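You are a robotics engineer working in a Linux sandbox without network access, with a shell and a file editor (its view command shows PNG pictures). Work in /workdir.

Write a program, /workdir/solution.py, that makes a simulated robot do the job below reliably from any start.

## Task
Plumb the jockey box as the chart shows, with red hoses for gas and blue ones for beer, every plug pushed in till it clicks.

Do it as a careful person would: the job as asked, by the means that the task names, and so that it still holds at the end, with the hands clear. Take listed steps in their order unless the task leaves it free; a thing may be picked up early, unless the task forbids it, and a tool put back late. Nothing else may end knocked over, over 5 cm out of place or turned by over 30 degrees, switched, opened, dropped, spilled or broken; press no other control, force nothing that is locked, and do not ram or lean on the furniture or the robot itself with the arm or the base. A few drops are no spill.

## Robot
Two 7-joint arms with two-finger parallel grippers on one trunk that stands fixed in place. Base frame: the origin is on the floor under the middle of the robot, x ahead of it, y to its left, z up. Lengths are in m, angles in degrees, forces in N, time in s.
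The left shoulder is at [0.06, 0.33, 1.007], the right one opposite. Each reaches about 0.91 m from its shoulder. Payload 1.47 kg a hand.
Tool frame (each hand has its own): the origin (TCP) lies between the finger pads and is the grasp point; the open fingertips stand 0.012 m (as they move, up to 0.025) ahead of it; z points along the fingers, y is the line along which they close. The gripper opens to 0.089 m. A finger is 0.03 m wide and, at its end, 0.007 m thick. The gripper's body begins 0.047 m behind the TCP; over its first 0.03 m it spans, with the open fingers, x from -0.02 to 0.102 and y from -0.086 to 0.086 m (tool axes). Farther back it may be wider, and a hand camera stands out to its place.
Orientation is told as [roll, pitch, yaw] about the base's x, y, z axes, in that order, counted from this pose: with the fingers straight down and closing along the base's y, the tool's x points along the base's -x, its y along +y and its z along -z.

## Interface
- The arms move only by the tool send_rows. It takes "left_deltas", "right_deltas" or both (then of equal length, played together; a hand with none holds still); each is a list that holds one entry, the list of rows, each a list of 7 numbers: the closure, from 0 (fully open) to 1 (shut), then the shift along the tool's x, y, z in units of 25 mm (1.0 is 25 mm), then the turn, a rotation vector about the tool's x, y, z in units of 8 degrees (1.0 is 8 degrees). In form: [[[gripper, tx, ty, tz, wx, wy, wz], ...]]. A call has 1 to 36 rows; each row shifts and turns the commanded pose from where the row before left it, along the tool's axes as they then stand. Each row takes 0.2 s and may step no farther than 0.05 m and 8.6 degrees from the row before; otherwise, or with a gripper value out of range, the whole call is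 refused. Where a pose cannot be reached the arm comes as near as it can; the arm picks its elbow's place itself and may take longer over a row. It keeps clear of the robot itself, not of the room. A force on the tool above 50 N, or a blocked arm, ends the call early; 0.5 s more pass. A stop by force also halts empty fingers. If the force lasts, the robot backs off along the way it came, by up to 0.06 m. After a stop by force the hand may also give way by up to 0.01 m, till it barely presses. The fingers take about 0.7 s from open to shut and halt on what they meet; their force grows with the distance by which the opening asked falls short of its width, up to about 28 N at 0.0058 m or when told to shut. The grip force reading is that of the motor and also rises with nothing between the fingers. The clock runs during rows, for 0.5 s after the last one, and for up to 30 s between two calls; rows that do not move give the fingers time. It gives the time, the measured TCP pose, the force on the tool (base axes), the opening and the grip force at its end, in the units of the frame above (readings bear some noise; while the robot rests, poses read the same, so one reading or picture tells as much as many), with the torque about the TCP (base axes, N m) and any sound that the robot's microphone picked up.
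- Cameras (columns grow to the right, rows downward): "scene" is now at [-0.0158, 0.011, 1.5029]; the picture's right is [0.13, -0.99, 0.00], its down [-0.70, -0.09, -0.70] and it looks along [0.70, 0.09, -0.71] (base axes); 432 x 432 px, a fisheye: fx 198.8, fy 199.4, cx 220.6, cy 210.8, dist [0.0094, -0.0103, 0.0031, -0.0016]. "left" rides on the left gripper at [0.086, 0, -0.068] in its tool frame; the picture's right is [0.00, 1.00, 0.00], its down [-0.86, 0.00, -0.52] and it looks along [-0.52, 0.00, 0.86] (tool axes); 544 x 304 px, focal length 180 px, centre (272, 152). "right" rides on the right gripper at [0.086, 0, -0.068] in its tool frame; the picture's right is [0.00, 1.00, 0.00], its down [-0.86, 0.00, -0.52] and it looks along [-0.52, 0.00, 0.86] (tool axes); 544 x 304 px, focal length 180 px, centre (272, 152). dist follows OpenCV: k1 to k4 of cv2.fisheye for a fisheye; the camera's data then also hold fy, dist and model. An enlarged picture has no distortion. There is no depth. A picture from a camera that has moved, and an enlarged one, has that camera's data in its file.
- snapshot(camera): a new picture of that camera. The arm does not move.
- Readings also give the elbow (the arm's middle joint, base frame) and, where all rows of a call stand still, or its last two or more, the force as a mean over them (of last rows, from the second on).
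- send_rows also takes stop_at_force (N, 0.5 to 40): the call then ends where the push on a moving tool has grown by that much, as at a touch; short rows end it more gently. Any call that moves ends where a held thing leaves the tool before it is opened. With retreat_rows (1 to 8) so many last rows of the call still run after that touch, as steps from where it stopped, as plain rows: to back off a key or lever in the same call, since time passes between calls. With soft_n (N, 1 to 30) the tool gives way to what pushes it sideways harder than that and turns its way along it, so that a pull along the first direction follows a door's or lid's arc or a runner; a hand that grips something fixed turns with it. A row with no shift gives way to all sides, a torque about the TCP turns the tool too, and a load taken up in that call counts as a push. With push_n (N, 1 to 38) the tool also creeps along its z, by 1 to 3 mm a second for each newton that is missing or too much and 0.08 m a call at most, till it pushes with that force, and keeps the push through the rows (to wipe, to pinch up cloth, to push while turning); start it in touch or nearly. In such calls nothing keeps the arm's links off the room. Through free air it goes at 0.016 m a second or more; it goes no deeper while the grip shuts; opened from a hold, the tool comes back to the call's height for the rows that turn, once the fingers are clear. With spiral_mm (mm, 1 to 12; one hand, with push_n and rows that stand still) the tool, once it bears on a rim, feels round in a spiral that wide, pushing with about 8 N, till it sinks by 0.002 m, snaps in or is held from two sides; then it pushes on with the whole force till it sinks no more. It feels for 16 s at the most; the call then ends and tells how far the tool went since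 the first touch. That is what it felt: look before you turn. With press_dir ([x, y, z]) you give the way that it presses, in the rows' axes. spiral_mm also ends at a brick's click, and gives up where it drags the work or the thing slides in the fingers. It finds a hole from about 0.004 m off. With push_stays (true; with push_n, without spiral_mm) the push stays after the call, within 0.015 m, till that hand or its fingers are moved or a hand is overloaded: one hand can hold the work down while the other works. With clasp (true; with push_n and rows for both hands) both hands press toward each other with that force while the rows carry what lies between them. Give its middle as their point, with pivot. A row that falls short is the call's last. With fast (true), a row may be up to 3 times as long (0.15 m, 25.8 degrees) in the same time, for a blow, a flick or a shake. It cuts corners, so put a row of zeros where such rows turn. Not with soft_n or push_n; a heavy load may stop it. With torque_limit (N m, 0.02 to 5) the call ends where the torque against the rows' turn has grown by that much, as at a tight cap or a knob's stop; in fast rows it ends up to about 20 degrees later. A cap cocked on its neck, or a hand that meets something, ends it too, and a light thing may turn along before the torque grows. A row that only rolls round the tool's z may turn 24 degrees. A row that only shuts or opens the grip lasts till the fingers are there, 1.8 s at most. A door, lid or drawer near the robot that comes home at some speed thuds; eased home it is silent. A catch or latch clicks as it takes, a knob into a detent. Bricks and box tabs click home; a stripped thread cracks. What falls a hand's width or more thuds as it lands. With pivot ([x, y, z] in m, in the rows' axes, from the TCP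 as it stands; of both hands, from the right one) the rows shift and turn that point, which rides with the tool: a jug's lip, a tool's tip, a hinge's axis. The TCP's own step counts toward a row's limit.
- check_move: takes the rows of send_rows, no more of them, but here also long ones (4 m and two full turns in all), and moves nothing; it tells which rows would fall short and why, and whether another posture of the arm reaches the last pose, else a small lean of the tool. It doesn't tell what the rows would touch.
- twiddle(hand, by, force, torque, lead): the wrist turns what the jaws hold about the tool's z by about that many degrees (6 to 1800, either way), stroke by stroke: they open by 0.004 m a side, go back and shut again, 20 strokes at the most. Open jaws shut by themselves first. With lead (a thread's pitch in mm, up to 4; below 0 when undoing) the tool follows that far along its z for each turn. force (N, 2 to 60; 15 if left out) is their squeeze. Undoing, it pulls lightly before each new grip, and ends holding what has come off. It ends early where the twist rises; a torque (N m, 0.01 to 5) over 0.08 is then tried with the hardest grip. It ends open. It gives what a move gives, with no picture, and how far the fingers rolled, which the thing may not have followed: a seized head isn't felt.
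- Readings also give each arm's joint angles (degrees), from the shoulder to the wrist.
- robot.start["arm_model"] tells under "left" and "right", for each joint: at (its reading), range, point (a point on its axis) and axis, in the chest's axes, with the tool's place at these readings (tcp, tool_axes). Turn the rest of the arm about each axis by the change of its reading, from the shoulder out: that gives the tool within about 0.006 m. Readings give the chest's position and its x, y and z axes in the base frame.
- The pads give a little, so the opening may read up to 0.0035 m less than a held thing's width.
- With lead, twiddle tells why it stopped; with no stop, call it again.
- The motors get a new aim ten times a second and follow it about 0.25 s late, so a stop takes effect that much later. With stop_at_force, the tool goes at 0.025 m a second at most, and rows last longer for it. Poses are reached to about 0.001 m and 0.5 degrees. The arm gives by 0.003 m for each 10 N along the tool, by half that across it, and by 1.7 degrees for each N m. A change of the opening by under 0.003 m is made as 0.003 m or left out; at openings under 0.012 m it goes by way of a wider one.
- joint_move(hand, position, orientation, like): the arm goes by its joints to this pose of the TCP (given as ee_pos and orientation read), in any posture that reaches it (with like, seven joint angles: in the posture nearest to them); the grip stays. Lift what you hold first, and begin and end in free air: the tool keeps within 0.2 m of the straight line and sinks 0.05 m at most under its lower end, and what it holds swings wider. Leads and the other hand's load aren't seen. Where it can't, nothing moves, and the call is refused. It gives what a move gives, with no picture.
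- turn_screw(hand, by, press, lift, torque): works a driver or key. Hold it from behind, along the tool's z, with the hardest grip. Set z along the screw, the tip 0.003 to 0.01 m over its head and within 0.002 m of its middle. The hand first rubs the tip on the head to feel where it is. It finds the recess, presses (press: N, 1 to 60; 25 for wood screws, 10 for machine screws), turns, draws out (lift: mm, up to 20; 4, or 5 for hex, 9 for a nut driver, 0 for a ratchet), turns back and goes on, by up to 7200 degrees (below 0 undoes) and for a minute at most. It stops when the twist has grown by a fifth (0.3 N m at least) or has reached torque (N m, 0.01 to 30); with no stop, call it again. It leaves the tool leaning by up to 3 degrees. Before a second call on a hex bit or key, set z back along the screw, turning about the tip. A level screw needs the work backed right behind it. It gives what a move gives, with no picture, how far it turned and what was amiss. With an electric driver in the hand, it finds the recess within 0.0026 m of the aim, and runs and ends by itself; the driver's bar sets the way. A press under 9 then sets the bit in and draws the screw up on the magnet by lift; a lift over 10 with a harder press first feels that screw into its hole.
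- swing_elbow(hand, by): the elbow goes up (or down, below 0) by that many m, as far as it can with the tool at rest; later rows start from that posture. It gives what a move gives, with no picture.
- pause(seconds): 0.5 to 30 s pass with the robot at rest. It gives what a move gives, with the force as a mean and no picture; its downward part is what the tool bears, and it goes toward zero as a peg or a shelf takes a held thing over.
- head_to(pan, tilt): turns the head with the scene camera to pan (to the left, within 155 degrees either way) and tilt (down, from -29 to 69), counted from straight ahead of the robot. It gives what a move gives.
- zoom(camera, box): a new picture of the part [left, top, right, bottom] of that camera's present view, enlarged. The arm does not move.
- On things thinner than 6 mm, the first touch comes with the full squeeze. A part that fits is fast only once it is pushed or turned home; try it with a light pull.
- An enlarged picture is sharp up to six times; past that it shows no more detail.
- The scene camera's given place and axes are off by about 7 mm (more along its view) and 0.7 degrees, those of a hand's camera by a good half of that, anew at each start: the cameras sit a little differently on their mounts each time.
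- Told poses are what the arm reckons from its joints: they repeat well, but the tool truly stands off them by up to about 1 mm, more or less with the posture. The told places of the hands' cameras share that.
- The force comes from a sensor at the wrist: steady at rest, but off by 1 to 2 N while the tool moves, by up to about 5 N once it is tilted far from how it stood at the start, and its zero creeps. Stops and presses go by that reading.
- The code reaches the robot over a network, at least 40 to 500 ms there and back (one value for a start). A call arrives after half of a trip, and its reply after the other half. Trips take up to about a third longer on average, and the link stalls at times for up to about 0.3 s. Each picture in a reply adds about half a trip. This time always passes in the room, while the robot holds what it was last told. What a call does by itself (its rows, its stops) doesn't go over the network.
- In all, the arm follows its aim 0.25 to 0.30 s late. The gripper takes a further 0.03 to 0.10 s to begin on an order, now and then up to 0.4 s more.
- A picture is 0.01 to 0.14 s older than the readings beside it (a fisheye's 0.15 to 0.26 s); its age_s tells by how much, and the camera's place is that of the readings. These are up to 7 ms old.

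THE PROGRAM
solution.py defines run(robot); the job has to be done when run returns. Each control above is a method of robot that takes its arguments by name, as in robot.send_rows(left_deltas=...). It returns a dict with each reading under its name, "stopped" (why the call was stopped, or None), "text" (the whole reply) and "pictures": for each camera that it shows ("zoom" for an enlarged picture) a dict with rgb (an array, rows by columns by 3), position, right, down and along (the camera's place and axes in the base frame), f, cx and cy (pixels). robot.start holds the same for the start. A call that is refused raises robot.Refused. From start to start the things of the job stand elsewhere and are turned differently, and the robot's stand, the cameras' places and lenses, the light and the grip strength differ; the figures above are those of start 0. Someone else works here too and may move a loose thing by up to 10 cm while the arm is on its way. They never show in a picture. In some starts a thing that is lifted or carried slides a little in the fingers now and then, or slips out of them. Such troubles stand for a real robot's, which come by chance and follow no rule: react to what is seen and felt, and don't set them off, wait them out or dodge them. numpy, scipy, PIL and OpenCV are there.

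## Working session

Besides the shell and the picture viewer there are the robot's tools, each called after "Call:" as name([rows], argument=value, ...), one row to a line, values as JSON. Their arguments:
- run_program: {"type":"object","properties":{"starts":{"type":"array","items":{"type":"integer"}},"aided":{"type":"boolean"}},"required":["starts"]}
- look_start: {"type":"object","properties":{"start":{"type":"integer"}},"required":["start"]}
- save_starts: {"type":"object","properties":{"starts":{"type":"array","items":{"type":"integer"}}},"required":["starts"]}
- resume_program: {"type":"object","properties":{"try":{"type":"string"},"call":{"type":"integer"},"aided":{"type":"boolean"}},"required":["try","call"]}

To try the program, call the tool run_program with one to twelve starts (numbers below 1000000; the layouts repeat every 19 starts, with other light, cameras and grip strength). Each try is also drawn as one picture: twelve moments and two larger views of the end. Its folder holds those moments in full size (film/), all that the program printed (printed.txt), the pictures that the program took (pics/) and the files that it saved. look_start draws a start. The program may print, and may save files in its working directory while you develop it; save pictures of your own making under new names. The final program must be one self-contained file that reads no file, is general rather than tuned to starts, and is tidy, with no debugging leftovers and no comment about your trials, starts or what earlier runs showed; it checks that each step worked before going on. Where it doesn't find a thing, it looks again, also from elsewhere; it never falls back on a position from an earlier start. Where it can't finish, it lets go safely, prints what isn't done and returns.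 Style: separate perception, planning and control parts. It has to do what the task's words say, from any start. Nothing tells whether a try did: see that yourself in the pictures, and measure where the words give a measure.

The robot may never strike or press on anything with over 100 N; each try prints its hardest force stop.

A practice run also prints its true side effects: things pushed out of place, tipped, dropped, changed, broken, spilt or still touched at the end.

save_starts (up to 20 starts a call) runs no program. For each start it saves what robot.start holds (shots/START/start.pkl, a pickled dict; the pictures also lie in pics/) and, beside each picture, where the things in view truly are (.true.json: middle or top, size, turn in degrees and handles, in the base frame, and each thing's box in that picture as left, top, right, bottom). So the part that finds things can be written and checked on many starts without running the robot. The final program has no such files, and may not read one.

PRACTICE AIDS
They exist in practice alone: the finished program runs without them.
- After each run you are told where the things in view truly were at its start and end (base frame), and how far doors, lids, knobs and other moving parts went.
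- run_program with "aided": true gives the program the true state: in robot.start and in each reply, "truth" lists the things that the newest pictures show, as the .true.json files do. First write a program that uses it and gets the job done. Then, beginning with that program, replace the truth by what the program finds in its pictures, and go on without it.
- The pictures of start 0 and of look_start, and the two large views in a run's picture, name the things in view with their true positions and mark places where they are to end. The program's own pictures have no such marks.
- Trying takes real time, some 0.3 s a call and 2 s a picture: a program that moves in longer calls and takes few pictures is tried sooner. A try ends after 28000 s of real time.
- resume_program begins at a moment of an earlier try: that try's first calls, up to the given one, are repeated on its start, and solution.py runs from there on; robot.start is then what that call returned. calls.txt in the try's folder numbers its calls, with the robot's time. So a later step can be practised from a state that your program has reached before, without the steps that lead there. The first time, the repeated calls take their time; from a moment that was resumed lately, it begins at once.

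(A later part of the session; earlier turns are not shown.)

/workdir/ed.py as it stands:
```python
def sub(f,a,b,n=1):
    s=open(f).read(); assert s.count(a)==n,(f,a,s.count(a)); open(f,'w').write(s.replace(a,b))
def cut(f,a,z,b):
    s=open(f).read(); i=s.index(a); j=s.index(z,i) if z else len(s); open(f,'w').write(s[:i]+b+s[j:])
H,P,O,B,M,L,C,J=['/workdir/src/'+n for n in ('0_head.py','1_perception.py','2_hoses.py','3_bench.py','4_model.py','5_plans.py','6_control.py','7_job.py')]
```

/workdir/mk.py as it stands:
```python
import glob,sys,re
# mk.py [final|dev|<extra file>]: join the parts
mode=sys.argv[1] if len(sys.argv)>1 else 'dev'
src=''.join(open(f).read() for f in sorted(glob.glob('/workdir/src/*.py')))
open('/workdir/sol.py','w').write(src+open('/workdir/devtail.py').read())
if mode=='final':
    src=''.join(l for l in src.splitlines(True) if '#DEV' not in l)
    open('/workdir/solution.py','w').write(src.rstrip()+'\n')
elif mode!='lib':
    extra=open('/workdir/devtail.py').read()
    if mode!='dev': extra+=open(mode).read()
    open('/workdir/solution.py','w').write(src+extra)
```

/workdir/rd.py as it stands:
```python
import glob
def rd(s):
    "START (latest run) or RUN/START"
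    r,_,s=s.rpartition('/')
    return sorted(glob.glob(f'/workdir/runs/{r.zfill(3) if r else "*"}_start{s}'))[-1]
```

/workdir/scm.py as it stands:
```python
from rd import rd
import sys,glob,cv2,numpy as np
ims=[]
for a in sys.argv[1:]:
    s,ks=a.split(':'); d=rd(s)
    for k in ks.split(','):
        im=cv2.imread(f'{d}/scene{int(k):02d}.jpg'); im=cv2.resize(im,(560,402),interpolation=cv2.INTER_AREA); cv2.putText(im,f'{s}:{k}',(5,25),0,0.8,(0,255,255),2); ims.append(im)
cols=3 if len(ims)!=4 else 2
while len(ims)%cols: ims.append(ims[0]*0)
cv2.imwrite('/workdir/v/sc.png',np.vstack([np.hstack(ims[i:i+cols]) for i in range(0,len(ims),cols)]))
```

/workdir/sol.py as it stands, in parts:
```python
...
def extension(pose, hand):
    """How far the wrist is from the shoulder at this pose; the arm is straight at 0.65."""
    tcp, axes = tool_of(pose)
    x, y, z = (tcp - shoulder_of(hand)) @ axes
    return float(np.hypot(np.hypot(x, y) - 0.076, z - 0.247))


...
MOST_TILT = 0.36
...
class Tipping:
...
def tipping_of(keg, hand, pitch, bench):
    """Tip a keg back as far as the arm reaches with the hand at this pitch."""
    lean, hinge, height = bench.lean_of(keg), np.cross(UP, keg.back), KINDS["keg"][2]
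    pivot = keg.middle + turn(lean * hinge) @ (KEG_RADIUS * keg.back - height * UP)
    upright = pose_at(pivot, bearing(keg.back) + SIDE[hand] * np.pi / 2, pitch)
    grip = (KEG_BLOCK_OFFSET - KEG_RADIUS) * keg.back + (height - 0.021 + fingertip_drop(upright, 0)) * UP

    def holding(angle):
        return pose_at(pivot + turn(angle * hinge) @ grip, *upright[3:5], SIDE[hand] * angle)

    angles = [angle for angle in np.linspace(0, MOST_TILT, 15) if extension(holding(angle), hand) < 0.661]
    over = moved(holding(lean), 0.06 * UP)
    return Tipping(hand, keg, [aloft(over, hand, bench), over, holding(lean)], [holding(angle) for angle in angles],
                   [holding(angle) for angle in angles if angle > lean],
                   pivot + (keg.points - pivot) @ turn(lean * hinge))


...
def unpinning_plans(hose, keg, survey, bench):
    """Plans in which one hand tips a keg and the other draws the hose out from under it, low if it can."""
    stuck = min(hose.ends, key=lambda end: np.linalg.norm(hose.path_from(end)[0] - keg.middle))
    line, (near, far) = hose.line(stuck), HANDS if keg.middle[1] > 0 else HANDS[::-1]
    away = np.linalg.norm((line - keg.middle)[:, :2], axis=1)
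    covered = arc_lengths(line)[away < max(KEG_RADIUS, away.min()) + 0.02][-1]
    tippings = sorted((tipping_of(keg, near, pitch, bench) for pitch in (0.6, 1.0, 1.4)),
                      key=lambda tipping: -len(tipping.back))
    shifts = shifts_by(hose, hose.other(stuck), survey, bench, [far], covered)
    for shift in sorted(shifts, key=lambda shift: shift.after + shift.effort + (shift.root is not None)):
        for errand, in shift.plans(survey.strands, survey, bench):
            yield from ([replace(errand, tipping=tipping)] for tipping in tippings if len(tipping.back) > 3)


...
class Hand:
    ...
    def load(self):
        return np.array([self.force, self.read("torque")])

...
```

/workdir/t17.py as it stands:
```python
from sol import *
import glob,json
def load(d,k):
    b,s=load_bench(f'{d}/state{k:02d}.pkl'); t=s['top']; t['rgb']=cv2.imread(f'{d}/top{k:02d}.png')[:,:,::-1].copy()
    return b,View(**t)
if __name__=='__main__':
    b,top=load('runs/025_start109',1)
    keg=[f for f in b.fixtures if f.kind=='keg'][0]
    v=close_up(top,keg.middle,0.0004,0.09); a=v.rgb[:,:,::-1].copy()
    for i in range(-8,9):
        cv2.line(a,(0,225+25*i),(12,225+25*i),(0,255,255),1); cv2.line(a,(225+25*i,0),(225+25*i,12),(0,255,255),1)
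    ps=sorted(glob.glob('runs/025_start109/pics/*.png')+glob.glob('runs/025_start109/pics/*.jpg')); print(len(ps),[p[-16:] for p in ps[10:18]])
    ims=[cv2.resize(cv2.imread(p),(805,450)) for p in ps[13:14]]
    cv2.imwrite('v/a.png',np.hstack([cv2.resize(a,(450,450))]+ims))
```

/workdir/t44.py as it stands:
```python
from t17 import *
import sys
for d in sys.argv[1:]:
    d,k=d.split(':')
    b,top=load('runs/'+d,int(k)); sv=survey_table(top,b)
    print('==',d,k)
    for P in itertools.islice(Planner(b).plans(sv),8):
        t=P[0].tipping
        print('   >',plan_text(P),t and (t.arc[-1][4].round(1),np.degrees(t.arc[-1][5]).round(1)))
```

```bash
cd /workdir && cat > p1.py <<'EOF'
from ed import *
sub(L,'np.linspace(0, MOST_TILT, 15) if extension(holding(angle), hand) < 0.661]','np.linspace(0, MOST_TILT, 21) if extension(holding(angle), hand) < 0.649]')
sub(L,'(0.6, 1.0, 1.4)','(0.6, 1.0, 1.5)')
sub(L,'len(tipping.back) > 3','len(tipping.back) > 4')
EOF
python p1.py && python mk.py dev && python t44.py 041_start267:1 041_start272:1 041_start278:1 041_start278:2 040_start261:1 | cut -c1-130 | awk '/==/{n=0} n++<4'
```

```text
== 041_start267 1
   > R r(0.39,-0.09,-92 TIP) o32 -> (0.33,-0.39,-102) (np.float64(0.6), np.float64(20.6))
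   > R r(0.39,-0.09,-92 TIP) o32 -> (0.33,-0.39,-102) (np.float64(1.0), np.float64(20.6))
   > R r(0.39,-0.09,-92 TIP) o32 -> (0.33,-0.39,-102) (np.float64(1.5), np.float64(20.6))
== 041_start272 1
   > L b hose0.13(0.56,0.06,90,r-11 TIP) o18 -> (0.54,0.39,93) (np.float64(1.5), np.float64(-16.5))
   > L b hose0.13(0.56,0.06,90,r-11 TIP) o18 -> (0.54,0.39,93) (np.float64(1.0), np.float64(-13.4))
   > L b hose0.13(0.56,0.06,90,r-11 TIP) o18 -> (0.54,0.39,93) (np.float64(0.6), np.float64(-12.4))
== 041_start278 1
   > R r(0.59,-0.14,-97,r17 TIP) o27 -> (0.39,-0.51,-104) (np.float64(1.5), np.float64(16.5))
   > R r(0.59,-0.14,-97,r17 TIP) o27 -> (0.39,-0.51,-104) (np.float64(1.0), np.float64(13.4))
   > R r(0.59,-0.14,-97,r17 TIP) o27 -> (0.39,-0.51,-104) (np.float64(0.6), np.float64(12.4))
== 041_start278 2
   > R r hose0.04(0.53,-0.21,-95 TIP) o18 -> (0.48,-0.48,-100) (np.float64(0.6), np.float64(7.2))
   > R r hose0.06(0.53,-0.20,-96 TIP) o26 -> (0.49,-0.47,-100) (np.float64(0.6), np.float64(7.2))
   > R r hose0.04(0.53,-0.21,-275 flip TIP) o18 -> (0.48,-0.48,-280) (np.float64(0.6), np.float64(7.2))
== 040_start261 1
   > L b(0.49,0.23,97,r-24 TIP) o27 -> (0.30,0.61,104) (np.float64(0.6), np.float64(-20.6))
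   > L b(0.49,0.23,97,r-24 TIP) o27 -> (0.30,0.61,104) (np.float64(1.0), np.float64(-20.6))
   > L b(0.49,0.23,97,r-24 TIP) o27 -> (0.30,0.61,104) (np.float64(1.5), np.float64(-20.6))
```

Call:
run_program(starts=[354,373,329,348])

```text
start 354: the program ran to its end; ended at 1803 s after 621 calls; force stops 0; side effects: none; picture: runs/044_start354/film.png
truly, at the start (base frame, m): blue hose middle [0.417, 0.048, 0.746]; blue hose plug middle [0.437, 0.394, 0.748], turned -124.0 degrees; blue hose plug middle [0.392, -0.297, 0.748], turned -172.0 degrees; red hose middle [0.423, 0.016, 0.744]; red hose plug middle [0.38, 0.357, 0.748], turned -163.0 degrees; red hose plug middle [0.464, -0.325, 0.748], turned -167.0 degrees; blue hose middle [0.502, 0.105, 0.744]; blue hose plug middle [0.503, 0.451, 0.748], turned 178.0 degrees; blue hose plug middle [0.5, -0.24, 0.748], turned 175.0 degrees; red hose middle [0.617, 0.197, 0.744]; red hose plug middle [0.657, 0.534, 0.748], turned 93.0 degrees; red hose plug middle [0.589, -0.143, 0.748], turned 173.0 degrees
truly, at the end (base frame, m): blue hose middle [0.538, -0.184, 0.862]; blue hose plug middle [0.651, -0.069, 0.8], turned -55.0 degrees; blue hose plug middle [0.662, -0.299, 0.917], turned -120.0 degrees; red hose middle [0.514, 0.356, 0.859]; red hose plug middle [0.655, 0.421, 0.917], turned -59.0 degrees; red hose plug middle [0.637, 0.232, 0.792], turned -94.0 degrees; blue hose middle [0.58, 0.199, 0.837]; blue hose plug middle [0.65, 0.369, 0.917], turned -60.0 degrees; blue hose plug middle [0.654, 0.001, 0.8], turned -171.0 degrees; red hose middle [0.606, -0.045, 0.842]; red hose plug middle [0.634, 0.168, 0.792], turned -69.0 degrees; red hose plug middle [0.663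, -0.247, 0.917], turned -120.0 degrees
All four hoses are plugged in, each plug with a click.

start 373: the program ran to its end; ended at 1569 s after 538 calls; force stops 0; side effects: none; picture: runs/044_start373/film.png
truly, at the start (base frame, m): blue hose middle [0.417, 0.048, 0.746]; blue hose plug middle [0.437, 0.394, 0.748], turned -124.0 degrees; blue hose plug middle [0.392, -0.297, 0.748], turned -172.0 degrees; red hose middle [0.423, 0.016, 0.744]; red hose plug middle [0.38, 0.357, 0.748], turned -163.0 degrees; red hose plug middle [0.464, -0.325, 0.748], turned -167.0 degrees; blue hose middle [0.502, 0.105, 0.744]; blue hose plug middle [0.503, 0.451, 0.748], turned 178.0 degrees; blue hose plug middle [0.5, -0.24, 0.748], turned 175.0 degrees; red hose middle [0.617, 0.197, 0.744]; red hose plug middle [0.657, 0.534, 0.748], turned 93.0 degrees; red hose plug middle [0.589, -0.143, 0.748], turned 173.0 degrees
truly, at the end (base frame, m): blue hose middle [0.538, -0.186, 0.863]; blue hose plug middle [0.651, -0.069, 0.8], turned -61.0 degrees; blue hose plug middle [0.662, -0.299, 0.917], turned -120.0 degrees; red hose middle [0.512, 0.351, 0.861]; red hose plug middle [0.653, 0.41, 0.917], turned -60.0 degrees; red hose plug middle [0.637, 0.232, 0.792], turned -94.0 degrees; blue hose middle [0.578, 0.197, 0.837]; blue hose plug middle [0.657, 0.358, 0.917], turned -60.0 degrees; blue hose plug middle [0.654, 0.001, 0.8], turned -162.0 degrees; red hose middle [0.607, -0.043, 0.838]; red hose plug middle [0.634, 0.168, 0.792], turned -38.0 degrees; red hose plug middle [0.663, -0.247, 0.917], turned -120.0 degrees
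All four hoses are plugged in, each plug with a click.

start 329: the program ran to its end; ended at 1606 s after 616 calls; force stops 0; side effects: none; picture: runs/044_start329/film.png
truly, at the start (base frame, m): blue hose middle [0.57, -0.147, 0.744]; blue hose plug middle [0.561, 0.199, 0.748], turned -171.0 degrees; blue hose plug middle [0.582, -0.493, 0.748], turned 8.0 degrees; red hose middle [0.434, 0.03, 0.744]; red hose plug middle [0.397, 0.373, 0.748], turned 166.0 degrees; red hose plug middle [0.449, -0.313, 0.748], turned 137.0 degrees; blue hose middle [0.488, -0.118, 0.746]; blue hose plug middle [0.509, 0.227, 0.749], turned -95.0 degrees; blue hose plug middle [0.468, -0.463, 0.748], turned 44.0 degrees; red hose middle [0.517, 0.05, 0.744]; red hose plug middle [0.47, 0.392, 0.748], turned -160.0 degrees; red hose plug middle [0.562, -0.293, 0.748], turned -164.0 degrees
truly, at the end (base frame, m): blue hose middle [0.519, -0.251, 0.852]; blue hose plug middle [0.615, -0.128, 0.8], turned 91.0 degrees; blue hose plug middle [0.665, -0.351, 0.917], turned -31.0 degrees; red hose middle [0.504, 0.31, 0.852]; red hose plug middle [0.661, 0.354, 0.917], turned -60.0 degrees; red hose plug middle [0.591, 0.188, 0.792], turned -132.0 degrees; blue hose middle [0.551, 0.145, 0.835]; blue hose plug middle [0.66, 0.302, 0.917], turned -60.0 degrees; blue hose plug middle [0.614, -0.058, 0.8], turned -127.0 degrees; red hose middle [0.565, -0.091, 0.85]; red hose plug middle [0.593, 0.124, 0.792], turned -40.0 degrees; red hose plug middle [0.664, -0.299, 0.917], turned -121.0 degrees
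All four hoses are plugged in, each plug with a click.

start 348: the program ran to its end; ended at 1688 s after 625 calls; force stops 0; side effects: none; picture: runs/044_start348/film.png
truly, at the start (base frame, m): blue hose middle [0.57, -0.147, 0.744]; blue hose plug middle [0.561, 0.199, 0.748], turned -171.0 degrees; blue hose plug middle [0.582, -0.493, 0.748], turned 8.0 degrees; red hose middle [0.434, 0.03, 0.744]; red hose plug middle [0.397, 0.373, 0.748], turned 166.0 degrees; red hose plug middle [0.449, -0.313, 0.748], turned 137.0 degrees; blue hose middle [0.488, -0.118, 0.746]; blue hose plug middle [0.509, 0.227, 0.749], turned -95.0 degrees; blue hose plug middle [0.468, -0.463, 0.748], turned 44.0 degrees; red hose middle [0.517, 0.05, 0.744]; red hose plug middle [0.47, 0.392, 0.748], turned -160.0 degrees; red hose plug middle [0.562, -0.293, 0.748], turned -164.0 degrees
truly, at the end (base frame, m): blue hose middle [0.523, -0.253, 0.863]; blue hose plug middle [0.615, -0.128, 0.8], turned 100.0 degrees; blue hose plug middle [0.664, -0.351, 0.917], turned -120.0 degrees; red hose middle [0.506, 0.312, 0.851]; red hose plug middle [0.661, 0.354, 0.917], turned -60.0 degrees; red hose plug middle [0.591, 0.188, 0.792], turned -130.0 degrees; blue hose middle [0.558, 0.147, 0.838]; blue hose plug middle [0.66, 0.302, 0.917], turned -60.0 degrees; blue hose plug middle [0.614, -0.058, 0.8], turned -175.0 degrees; red hose middle [0.572, -0.095, 0.833]; red hose plug middle [0.593, 0.124, 0.792], turned -24.0 degrees; red hose plug middle [0.664, -0.299, 0.917], turned -120.0 degrees
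All four hoses are plugged in, each plug with a click.
```

```bash
cd /workdir; python sm.py 354 373 329 348 | cut -c1-190; for s in 354 373 329 348; do echo == $s; awk '/TIP/{f=1} f&&/scene01/{g=1} g{print; if(++n>12) exit}' runs/044_start$s/log.txt | cut -c1-230 | grep -v scene; grep follow runs/044_start$s/log.txt | head -3; done; python scm.py 354:2,3 373:2 329:2,3 348:2
```

```text
== 044_start354
 S1@67 R r(.59,-.14,-96,r9 TIP) o27>(.39,-.45,-105)xxx !HOOKED [-3.9  1.8  5.8]! s03xxx
 S2@122 L r(.59,.20,82,r-17) o27>(.55,.58,90) & R r(.39,-.45,-106)>(.55,-.10,-90)
 S3@182 R b(.51,-.23,-86)>box-stout & L b(.50,.44,90)>keg-stout@120 P5+ P5+
 S4@257 L r(.54,.57,93)>reg-cider & R r(.55,-.10,-89)>keg-cider@-120 P8+ P6+
 S5@337 L b(.44,.38,95)>(.42,.25,101) & R b(.39,-.29,-84)>(.56,-.43,-79)
 S6@393 R r(.46,-.32,-83)>reg-stout@17 & L r(.38,.35,98)>keg-stout@120 P7+ P7+
 S7@472 R b(.56,-.43,-78 HI)>(.42,-.49,-89)x
 S8@507 L b(.43,.19,273 flip)>(.41,.25,273)
 S9@542 L b(.41,.24,94)>box-cider & R b(.42,-.43,-86)>keg-cider@-120 P7+ P7+
 S10@622
== 044_start373
 S1@67 R r hose.04(.60,-.09,-98,r11 TIP) o18>(.48,-.48,-100)
 S2@113 L r(.60,.14,80,r-24) o27>(.55,.55,90) & R r(.48,-.52,-99)>(.55,-.13,-90)
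 S3@174 R b(.50,-.23,-89)>box-stout & L b(.50,.44,90)>keg-stout@120 P5+ P5+
 S4@250 L r(.54,.54,93)>reg-cider & R r(.55,-.13,-90)>keg-cider@-120 P5+ P7+
 S5@328 L b(.44,.38,95)>(.41,.58,96) & R b(.39,-.29,-84)>(.47,-.10,-84)
 S6@383 R r(.46,-.32,-84)>reg-stout@17 & L r(.38,.35,98)>keg-stout@120 P7+ P6+
 S7@461 L b(.41,.57,100)>box-cider & R b(.47,-.10,-84)>keg-cider@-120 P5+ P7+
 S8@539
== 044_start329
 S1@67 L b hose.13(.56,.06,91,r-11 TIP) o18>(.54,.39,93)
 S2@113 L b(.51,.22,89) o27>(.44,.16,101) & R b(.47,-.45,-92)>(.58,-.52,-79)
 S3@167 L r(.47,.38,98 HI)>(.43,.57,99)
 S4@201 L b(.53,.52,93)>(.39,.13,93) & R b(.57,-.15,-87,r9) o27>(.42,-.55,-87)
 S5@256 L r(.40,.37,97)>(.39,.28,96) & R r(.45,-.30,-95)>(.46,-.40,-84)
 S6@309 L r(.43,.57,99)>reg-cider & R r(.53,-.10,-78)>keg-cider@-120 P5+ P8+
 S7@387 R b(.58,-.52,-78)>box-stout & L b(.45,.15,106)>keg-stout@120 h0.23 [ 0.2 2.2 -1. ] 0.4 P5+ P6+
 S8@462 R r(.46,-.40,-83)>reg-stout & L r(.40,.27,99)>keg-stout@120 P7+ P7+
 S9@539 L b(.39,.13,92)>box-cider & R b(.42,-.55,-88)>keg-cider@-120 P7+ P6+
 S10@617
== 044_start348
 S1@67 L b(.56,.19,92,r-24 TIP) o27>(.50,.49,95)
 S2@118 L b(.51,.22,88,r-17) o27>(.44,.16,101) & R b(.47,-.45,-92)>(.58,-.52,-79)
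 S3@176 L r(.47,.38,98 HI)>(.42,.53,100)
 S4@209 L b(.50,.49,96)>(.39,.13,93) & R b(.57,-.18,-81,r9) o27>(.42,-.55,-87)
 S5@264 R b(.58,-.52,-78)>box-stout & L b(.44,.15,106)>keg-stout@120 P4+ P6+
 S6@339 L r(.40,.36,97)>(.41,.28,96) & R r(.45,-.30,-95)>(.47,-.40,-84)
 S7@393 L r(.41,.52,101)>reg-cider & R r(.53,-.14,-77)>keg-cider@-120 P5+ P6+
 S8@469 R r(.47,-.40,-84)>reg-stout & L r(.41,.27,100)>keg-stout@120 P7+ P6+
 S9@547 L b(.39,.12,97,r-9) o27>box-cider & R b(.42,-.55,-86)>keg-cider@-120 h0.19 [ 0.3 -0.4 -0.5] -0.9 P9+ P6+
 S10@626
== 354
   t188.1 l [0.1999, 0.5498, 1.1298] [0.2, 0.0, 45.1] F[0.1, -0.1, -0.1] T[0.03, 0.02, 0.0] w0.08 q[27, -62, -33, 116, -33, 118, -142]  
   t191.7 l [0.6084, 0.3766, 1.0627] [0.1, -8.6, 94.7] F[0.0, -0.1, 0.4] T[0.03, 0.0, 0.01] w0.08 q[32, 20, -42, 78, 4, 86, -94]  
   t200.7 l [0.6707, 0.3801, 0.9021] [21.8, 85.9, 116.4] F[-0.2, 0.4, 0.1] T[0.03, 0.01, 0.05] w0.08 q[-23, 64, -14, 60, 83, 115, -127] {'stop_at_force': 8} 
   t202.9 l [0.6698, 0.3804, 0.902] [24.1, 86.0, 118.6] F[-3.5, 0.0, 0.3] T[-0.03, 0.0, 0.07] w0.0584 q[-23, 64, -14, 60, 83, 115, -127]  
   t207.1 l [0.7098, 0.3844, 0.9092] [73.9, 72.5, 167.8] F[-8.3, 0.0, -5.6] T[0.25, 0.05, -0.13] w0.0579 q[-28, 90, -11, 14, 89, 116, -90] {'stop_at_force': 35} 
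   t224.6 r [0.3881, -0.4458, 0.7599] [-0.1, 0.3, -105.4] F[-0.5, -0.2, 0.0] T[0.01, -0.07, 0.0] w0.0173 q[6, 0, -26, 154, 0, 27, -95] {'stop_at_force': 8} 
   t226.8 r [0.3891, -0.4453, 0.7468] [0.0, -0.1, -105.4] F[-0.3, -0.3, 0.3] T[0.03, -0.01, 0.0] w0.0173 q[7, 3, -26, 154, 3, 24, -96] {'stop_at_force': 4} ["stopped in row 4 (right hand): the force on the tool changed by as much 
   t229.2 l [0.6939, 0.3845, 0.9073] [67.9, 77.8, 161.7] F[-10.4, 0.5, -3.2] T[0.21, 0.24, -0.12] w0.0579 q[-31, 100, -9, -3, 90, 116, -89] {'stop_at_force': 10} ['left hand out of reach, approached as far as the arm can: row 7 (r
   t231.6 l [0.689, 0.384, 0.9033] [65.2, 78.8, 158.5] F[-9.0, -1.0, -3.5] T[0.06, -0.22, -0.07] w0.0813 q[-31, 101, -9, -4, 90, 117, -90]  
   t233.5 l [0.6907, 0.3955, 0.9081] [68.5, 78.6, 162.2] F[-9.7, -2.4, -0.4] T[0.04, -0.07, -0.02] w0.0813 q[-32, 98, -8, 0, 90, 117, -90] {'stop_at_force': 8} ["stopped in row 1 (left hand): the force on the tool changed by as mu
   check 5 left hand would fall short: row 1, 2, 3, 4, 5 (row 1: joint 4 at its end (1 is at the shoulder); short by 0.046 m and 21.0 degrees; another posture of the arm reaches the last pose)
   follow regulator [[-1.8, -1.2], [-2.4, -1.3]]
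   follow regulator [[-1.9, -1.1], [-2.4, -1.3]]
   follow keg [[-3.1, 13.3], [-11.9, 13.6]]
== 373
   t178.2 l [0.2002, 0.5499, 1.13] [0.1, 0.0, 45.0] F[-0.1, 0.0, -0.2] T[0.01, -0.01, 0.0] w0.08 q[28, -63, -33, 116, -34, 118, -142]  
   t182.5 l [0.6076, 0.3762, 1.0619] [0.0, -8.6, 94.5] F[0.2, 0.0, 0.1] T[0.01, 0.02, 0.0] w0.08 q[36, 20, -46, 79, 6, 86, -95]  
   t192.0 l [0.6709, 0.3816, 0.9032] [23.9, 85.8, 118.4] F[-0.2, 0.2, -0.1] T[0.0, 0.01, 0.04] w0.08 q[-23, 64, -15, 59, 83, 116, -127] {'stop_at_force': 8} 
   t194.1 l [0.6696, 0.3819, 0.9034] [26.1, 85.6, 120.5] F[-2.8, 1.0, 0.0] T[0.01, -0.08, -0.13] w0.0583 q[-23, 64, -15, 60, 83, 116, -127]  
   t198.1 l [0.7105, 0.3847, 0.9104] [75.7, 72.4, 169.5] F[-8.3, -0.8, -3.2] T[0.12, 0.13, -0.19] w0.058 q[-28, 85, -10, 22, 87, 116, -94] {'stop_at_force': 35} 
   t218.8 r [0.4846, -0.4813, 0.7607] [0.3, 0.1, -99.8] F[0.5, -0.7, 0.0] T[0.08, 0.08, -0.01] w0.006 q[0, 16, -19, 133, 10, 32, -107] {'stop_at_force': 8} 
   t220.6 r [0.4834, -0.4809, 0.7455] [-0.2, 0.0, -99.8] F[0.3, 0.0, 0.6] T[0.02, 0.04, -0.01] w0.006 q[0, 18, -18, 133, 11, 31, -108] {'stop_at_force': 4} 
   t225.1 l [0.6631, 0.3841, 0.9003] [2.9, 85.9, 97.5] F[-9.9, 4.2, -4.6] T[0.05, 0.04, -0.3] w0.058 q[-22, 64, -18, 62, 84, 117, -130] {'stop_at_force': 10} 
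   t227.5 l [0.6621, 0.3847, 0.8995] [-0.2, 86.0, 94.2] F[-0.1, 0.1, -0.1] T[0.01, 0.01, 0.01] w0.0796 q[-22, 64, -18, 62, 84, 117, -130]  
   t231.6 l [0.6607, 0.46, 0.91] [-7.9, 85.9, 87.1] F[0.0, 0.0, -0.1] T[-0.01, 0.01, -0.01] w0.08 q[-33, 76, -15, 37, 85, 122, -120] {'stop_at_force': 8} 
   t257.0 l [0.2006, 0.5522, 1.1302] [-0.2, 0.3, 45.0] F[0.0, -0.3, 0.0] T[0.06, 0.0, 0.0] w0.08 q[30, -64, -34, 115, -35, 120, -140] {'stop_at_force': 8} 
   follow keg [[-3.4, 2.5], [-3.7, 2.7]]
   follow keg [[-3.4, 2.5], [-3.7, 2.7]]
   follow keg [[-3.4, 2.5]]
== 329
   t145.4 r [0.1999, -0.5503, 1.13] [-0.1, -0.1, -45.1] F[0.0, 0.4, 0.2] T[-0.06, -0.01, -0.01] w0.08 q[26, -62, -33, 116, -34, 118, -142]  
   t149.0 r [0.61, -0.3238, 1.0603] [-0.1, -8.5, -89.9] F[-0.3, 0.2, -0.3] T[-0.01, -0.04, 0.01] w0.08 q[34, 18, -37, 79, 2, 86, -92]  
   t157.5 r [0.6734, -0.3239, 0.9016] [-5.0, 86.1, -95.4] F[-0.4, -0.6, 0.5] T[-0.1, -0.04, -0.11] w0.08 q[-19, 63, -12, 62, 81, 113, -129] {'stop_at_force': 8} 
   t159.3 r [0.6726, -0.3238, 0.9017] [-5.7, 86.2, -96.0] F[-4.1, -1.3, 1.1] T[-0.08, -0.07, -0.15] w0.058 q[-19, 63, -12, 62, 81, 113, -129]  
   t163.9 r [0.7175, -0.3228, 0.9116] [-76.4, 73.2, -165.7] F[-7.4, 0.8, -0.9] T[0.12, -0.26, 0.02] w0.058 q[-25, 87, 11, 19, 68, 111, -92] {'stop_at_force': 35} 
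   t184.4 l [0.5408, 0.3905, 0.7603] [-0.1, 0.1, 92.6] F[-0.2, 0.4, -0.2] T[-0.02, -0.03, 0.0] w0.0055 q[3, 20, -10, 125, 6, 35, -99] {'stop_at_force': 8} 
   t185.9 l [0.5403, 0.391, 0.7463] [-0.3, 0.1, 93.1] F[-1.3, -0.2, 2.3] T[-0.02, -0.06, -0.01] w0.0055 q[5, 22, -12, 126, 8, 33, -100] {'stop_at_force': 4} 
   t189.7 r [0.6713, -0.3246, 0.9007] [-1.9, 86.0, -91.5] F[-7.9, 0.4, -2.6] T[0.06, -0.43, -0.26] w0.058 q[-30, 63, 9, 62, 65, 104, -127] {'stop_at_force': 10} 
   t191.6 r [0.6713, -0.3246, 0.9007] [-1.0, 85.9, -90.6] F[-0.5, -0.5, 0.3] T[-0.06, -0.04, -0.14] w0.08 q[-30, 63, 9, 62, 65, 104, -127]  
   t195.4 r [0.6746, -0.404, 0.907] [-8.2, 85.8, -98.3] F[-0.3, -0.3, 0.4] T[-0.07, -0.04, -0.11] w0.08 q[-35, 77, 10, 36, 63, 114, -116] {'stop_at_force': 8} 
   t221.4 r [0.1986, -0.5486, 1.1303] [0.1, -0.3, -45.4] F[0.0, 0.1, 0.1] T[-0.01, 0.01, -0.01] w0.08 q[0, -50, -28, 118, -22, 106, -160] {'stop_at_force': 8} 
== 348
   t163.1 r [0.2, -0.5499, 1.1301] [0.1, -0.2, -45.1] F[0.1, -0.3, 0.0] T[0.04, 0.01, -0.01] w0.08 q[26, -62, -33, 116, -33, 118, -142]  
   t166.8 r [0.6101, -0.324, 1.0585] [-0.3, -8.8, -90.0] F[0.0, 0.0, -0.4] T[-0.01, -0.02, -0.01] w0.08 q[34, 19, -37, 79, 2, 86, -92]  
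   t175.3 r [0.6704, -0.3228, 0.9021] [-8.6, 86.1, -98.4] F[0.5, -0.2, -0.3] T[0.03, 0.03, 0.08] w0.08 q[-18, 63, -14, 62, 82, 114, -129] {'stop_at_force': 8} 
   t177.2 r [0.6713, -0.3232, 0.9021] [-7.9, 86.1, -98.0] F[4.6, -0.2, -0.3] T[0.05, 0.05, 0.12] w0.058 q[-18, 63, -14, 62, 82, 114, -129]  
   t181.4 r [0.7143, -0.3252, 0.9117] [-75.5, 73.8, -164.5] F[-4.9, -0.6, -3.1] T[-0.09, -0.49, 0.17] w0.058 q[-22, 83, -9, 25, 86, 115, -96] {'stop_at_force': 35} 
   t196.7 l [0.5042, 0.4855, 0.7611] [-0.1, 0.0, 94.8] F[0.4, 0.5, 0.1] T[-0.05, 0.05, 0.0] w0.0176 q[-17, 18, -2, 128, 1, 34, -106] {'stop_at_force': 8} 
   t198.3 l [0.5025, 0.4856, 0.7511] [-0.1, 0.0, 94.8] F[0.2, 0.4, -0.1] T[-0.02, 0.03, -0.01] w0.0176 q[-17, 19, -2, 129, 2, 32, -106] {'stop_at_force': 4} ["stopped in row 4 (left hand): the force on the tool changed by as much 
   t202.3 r [0.6706, -0.3232, 0.9013] [-4.8, 86.0, -94.8] F[-1.4, 0.8, -0.7] T[-0.18, -0.09, -0.6] w0.058 q[-18, 63, -13, 62, 81, 114, -129] {'stop_at_force': 10} 
   t203.4 r [0.6706, -0.3231, 0.9013] [-11.6, 86.0, -101.6] F[0.5, -0.2, -0.4] T[0.05, 0.03, 0.08] w0.08 q[-18, 63, -13, 63, 81, 114, -129]  
   t207.4 r [0.67, -0.4031, 0.9078] [-9.6, 85.9, -99.7] F[0.4, -0.2, -0.2] T[0.01, 0.04, 0.07] w0.08 q[-28, 75, -11, 40, 81, 120, -120] {'stop_at_force': 8} 
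   t233.4 r [0.1996, -0.549, 1.1287] [-0.1, -0.2, -45.3] F[0.2, -0.2, -0.1] T[0.03, 0.03, -0.01] w0.08 q[30, -65, -33, 116, -35, 119, -139] {'stop_at_force': 8} 
```

View /workdir/v/sc.png

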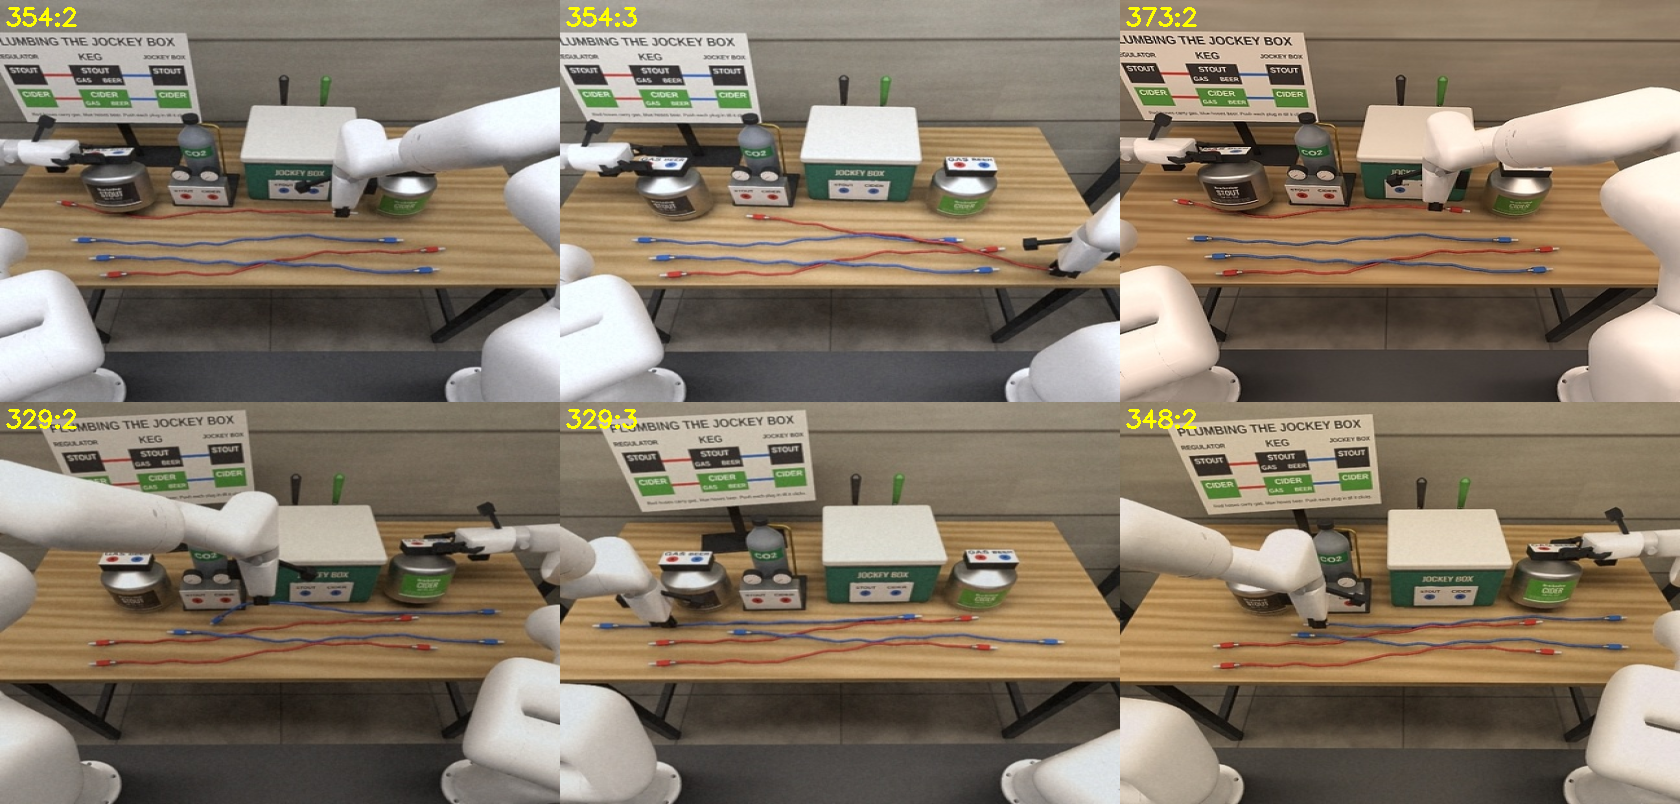

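```bash
cd /workdir && python - <<'EOF'
import pickle,glob
s=pickle.load(open(sorted(glob.glob('shots/*/start.pkl'))[0],'rb'))
print(s['arm_model']['left']['range'], s['arm_model']['right']['range'])
EOF
awk '/TIP/{f=1} f&&/scene01/{g=1} g{print; if(++n>32) exit}' runs/044_start354/log.txt | sed -n 9,33p | cut -c1-420; grep -n "twice\|def rd" rd.py | head -2
```

```text
[[-175.0, 175.0], [-116.0, 118.0], [-175.0, 175.0], [-3.0, 181.0], [-175.0, 175.0], [-95.0, 178.0], [-175.0, 175.0]] [[-175.0, 175.0], [-116.0, 118.0], [-175.0, 175.0], [-3.0, 181.0], [-175.0, 175.0], [-95.0, 178.0], [-175.0, 175.0]]
   t226.8 r [0.3891, -0.4453, 0.7468] [0.0, -0.1, -105.4] F[-0.3, -0.3, 0.3] T[0.03, -0.01, 0.0] w0.0173 q[7, 3, -26, 154, 3, 24, -96] {'stop_at_force': 4} ["stopped in row 4 (right hand): the force on the tool changed by as much as was asked; the commanded pose now lies on the row's line, as far along as the tool got"]
   t229.2 l [0.6939, 0.3845, 0.9073] [67.9, 77.8, 161.7] F[-10.4, 0.5, -3.2] T[0.21, 0.24, -0.12] w0.0579 q[-31, 100, -9, -3, 90, 116, -89] {'stop_at_force': 10} ['left hand out of reach, approached as far as the arm can: row 7 (row 7: joint 4 at its end (1 is at the shoulder); short by 0.004 m and 1.0 degrees)']
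   t231.6 l [0.689, 0.384, 0.9033] [65.2, 78.8, 158.5] F[-9.0, -1.0, -3.5] T[0.06, -0.22, -0.07] w0.0813 q[-31, 101, -9, -4, 90, 117, -90]  
   t233.5 l [0.6907, 0.3955, 0.9081] [68.5, 78.6, 162.2] F[-9.7, -2.4, -0.4] T[0.04, -0.07, -0.02] w0.0813 q[-32, 98, -8, 0, 90, 117, -90] {'stop_at_force': 8} ["stopped in row 1 (left hand): the force on the tool changed by as much as was asked; the commanded pose now lies on the row's line, as far along as the tool got"]
   check 5 left hand would fall short: row 1, 2, 3, 4, 5 (row 1: joint 4 at its end (1 is at the shoulder); short by 0.046 m and 21.0 degrees; another posture of the arm reaches the last pose)
   check 5 left hand would fall short: row 1, 2, 3, 4, 5 (row 1: joint 4 at its end (1 is at the shoulder); short by 0.046 m and 21.0 degrees; another posture of the arm reaches the last pose)
   check 1 left hand would fall short: row 1 (row 1: joint 4 at its end (1 is at the shoulder); short by 0.163 m and 1.0 degrees; another posture of the arm reaches the last pose)
   t236.5 l [0.6852, 0.3957, 0.9137] [69.8, 78.2, 162.8] F[-13.6, -0.6, 5.4] T[-0.07, 0.28, -0.14] w0.0824 q[-32, 99, -8, -2, 90, 118, -89] {'stop_at_force': 8} ['left hand out of reach, approached as far as the arm can: row 1 (row 1: joint 4 at its end (1 is at the shoulder); short by 0.024 m and 0.0 degrees)', "stopped in row 1 (left hand): the force on the tool changed by as much as was asked; the commanded pose n
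HOOKED [-3.9  1.8  5.8]
   scene03 call 100
   t238.9 l [0.6836, 0.3992, 0.9194] [68.9, 78.3, 162.4] F[0.0, 0.2, 0.1] T[0.02, 0.0, 0.03] w0.0795 q[-32, 100, -7, -4, 90, 118, -88] {'stop_at_force': 10} ['left hand out of reach, approached as far as the arm can: row 1 (row 1: joint 4 at its end (1 is at the shoulder); short by 0.009 m and 0.0 degrees)']
   check 5 left hand would fall short: row 1, 2, 3, 4, 5 (row 1: joint 4 at its end (1 is at the shoulder); short by 0.064 m and 28.0 degrees; another posture of the arm reaches the last pose)
   check 5 left hand would fall short: row 1, 2, 3, 4, 5 (row 1: joint 4 at its end (1 is at the shoulder); short by 0.064 m and 28.0 degrees; another posture of the arm reaches the last pose)
   check 1 left hand would fall short: row 1 (row 1: joint 4 at its end (1 is at the shoulder); short by 0.157 m and 0.0 degrees; another posture of the arm reaches the last pose)
   t241.6 l [0.6829, 0.3993, 0.9229] [68.9, 78.3, 162.0] F[-0.3, 0.1, 0.1] T[0.0, 0.02, 0.06] w0.0795 q[-32, 99, -7, -3, 90, 118, -88] {'stop_at_force': 8} ['left hand out of reach, approached as far as the arm can: row 1 (row 1: joint 4 at its end (1 is at the shoulder); short by 0.029 m and 0.0 degrees)']
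   scene04 call 107
   t248.4 r [0.3893, -0.4453, 0.7468] [0.0, -0.1, -105.4] F[-0.4, -0.2, 0.4] T[0.02, -0.07, 0.01] w0.0269 q[7, 3, -26, 154, 3, 24, -96]  
   t252.6 r [0.3894, -0.4455, 0.8271] [0.0, -0.1, -105.4] F[-0.3, -0.3, 0.0] T[0.05, -0.04, 0.0] w0.0269 q[5, -13, -24, 151, -8, 41, -88] {'stop_at_force': 8} 
   t272.8 r [0.2001, -0.5504, 1.1303] [0.1, -0.1, -45.2] F[-0.5, -0.7, 0.8] T[0.09, -0.08, -0.01] w0.0269 q[13, -55, -32, 117, -28, 111, -152] {'stop_at_force': 8} 
   follow regulator [[-1.9, -1.1], [-2.4, -1.3]]
   follow keg [[-3.1, 13.3], [-11.9, 13.6]]
SURVEY 2 call 122 {} ['r P(0.60,0.21,82,0.99)-P(0.38,-0.46,-106,0.99) 0.648 u0o2', 'r P(0.38,0.37,97,0.99)-P(0.46,-0.34,-83,0.98) 0.647 u2o0', 'b P(0.39,-0.31,-84,1.00)-P(0.43,0.40,95,0.99) 0.647 u0o1', 'b P(0.50,0.46,90,0.98)-P(0.50,-0.25,-92,0.91) 0.648 u1o0']
   stock 1.98 1.98 0
PLAN L r(0.59,0.20,82,r-17) o27 -> (0.55,0.58,90) & R r(0.39,-0.45,-106) o32 -> (0.55,-0.10,-90)
   t289.0 l [0.1995, 0.5497, 1.1298] [0.2, 0.0, 45.1] F[0.1, -0.2, 0.1] T[0.05, 0.02, 0.02] w0.0272 q[27, -62, -33, 116, -33, 118, -142]  
2:def rd(s):
```

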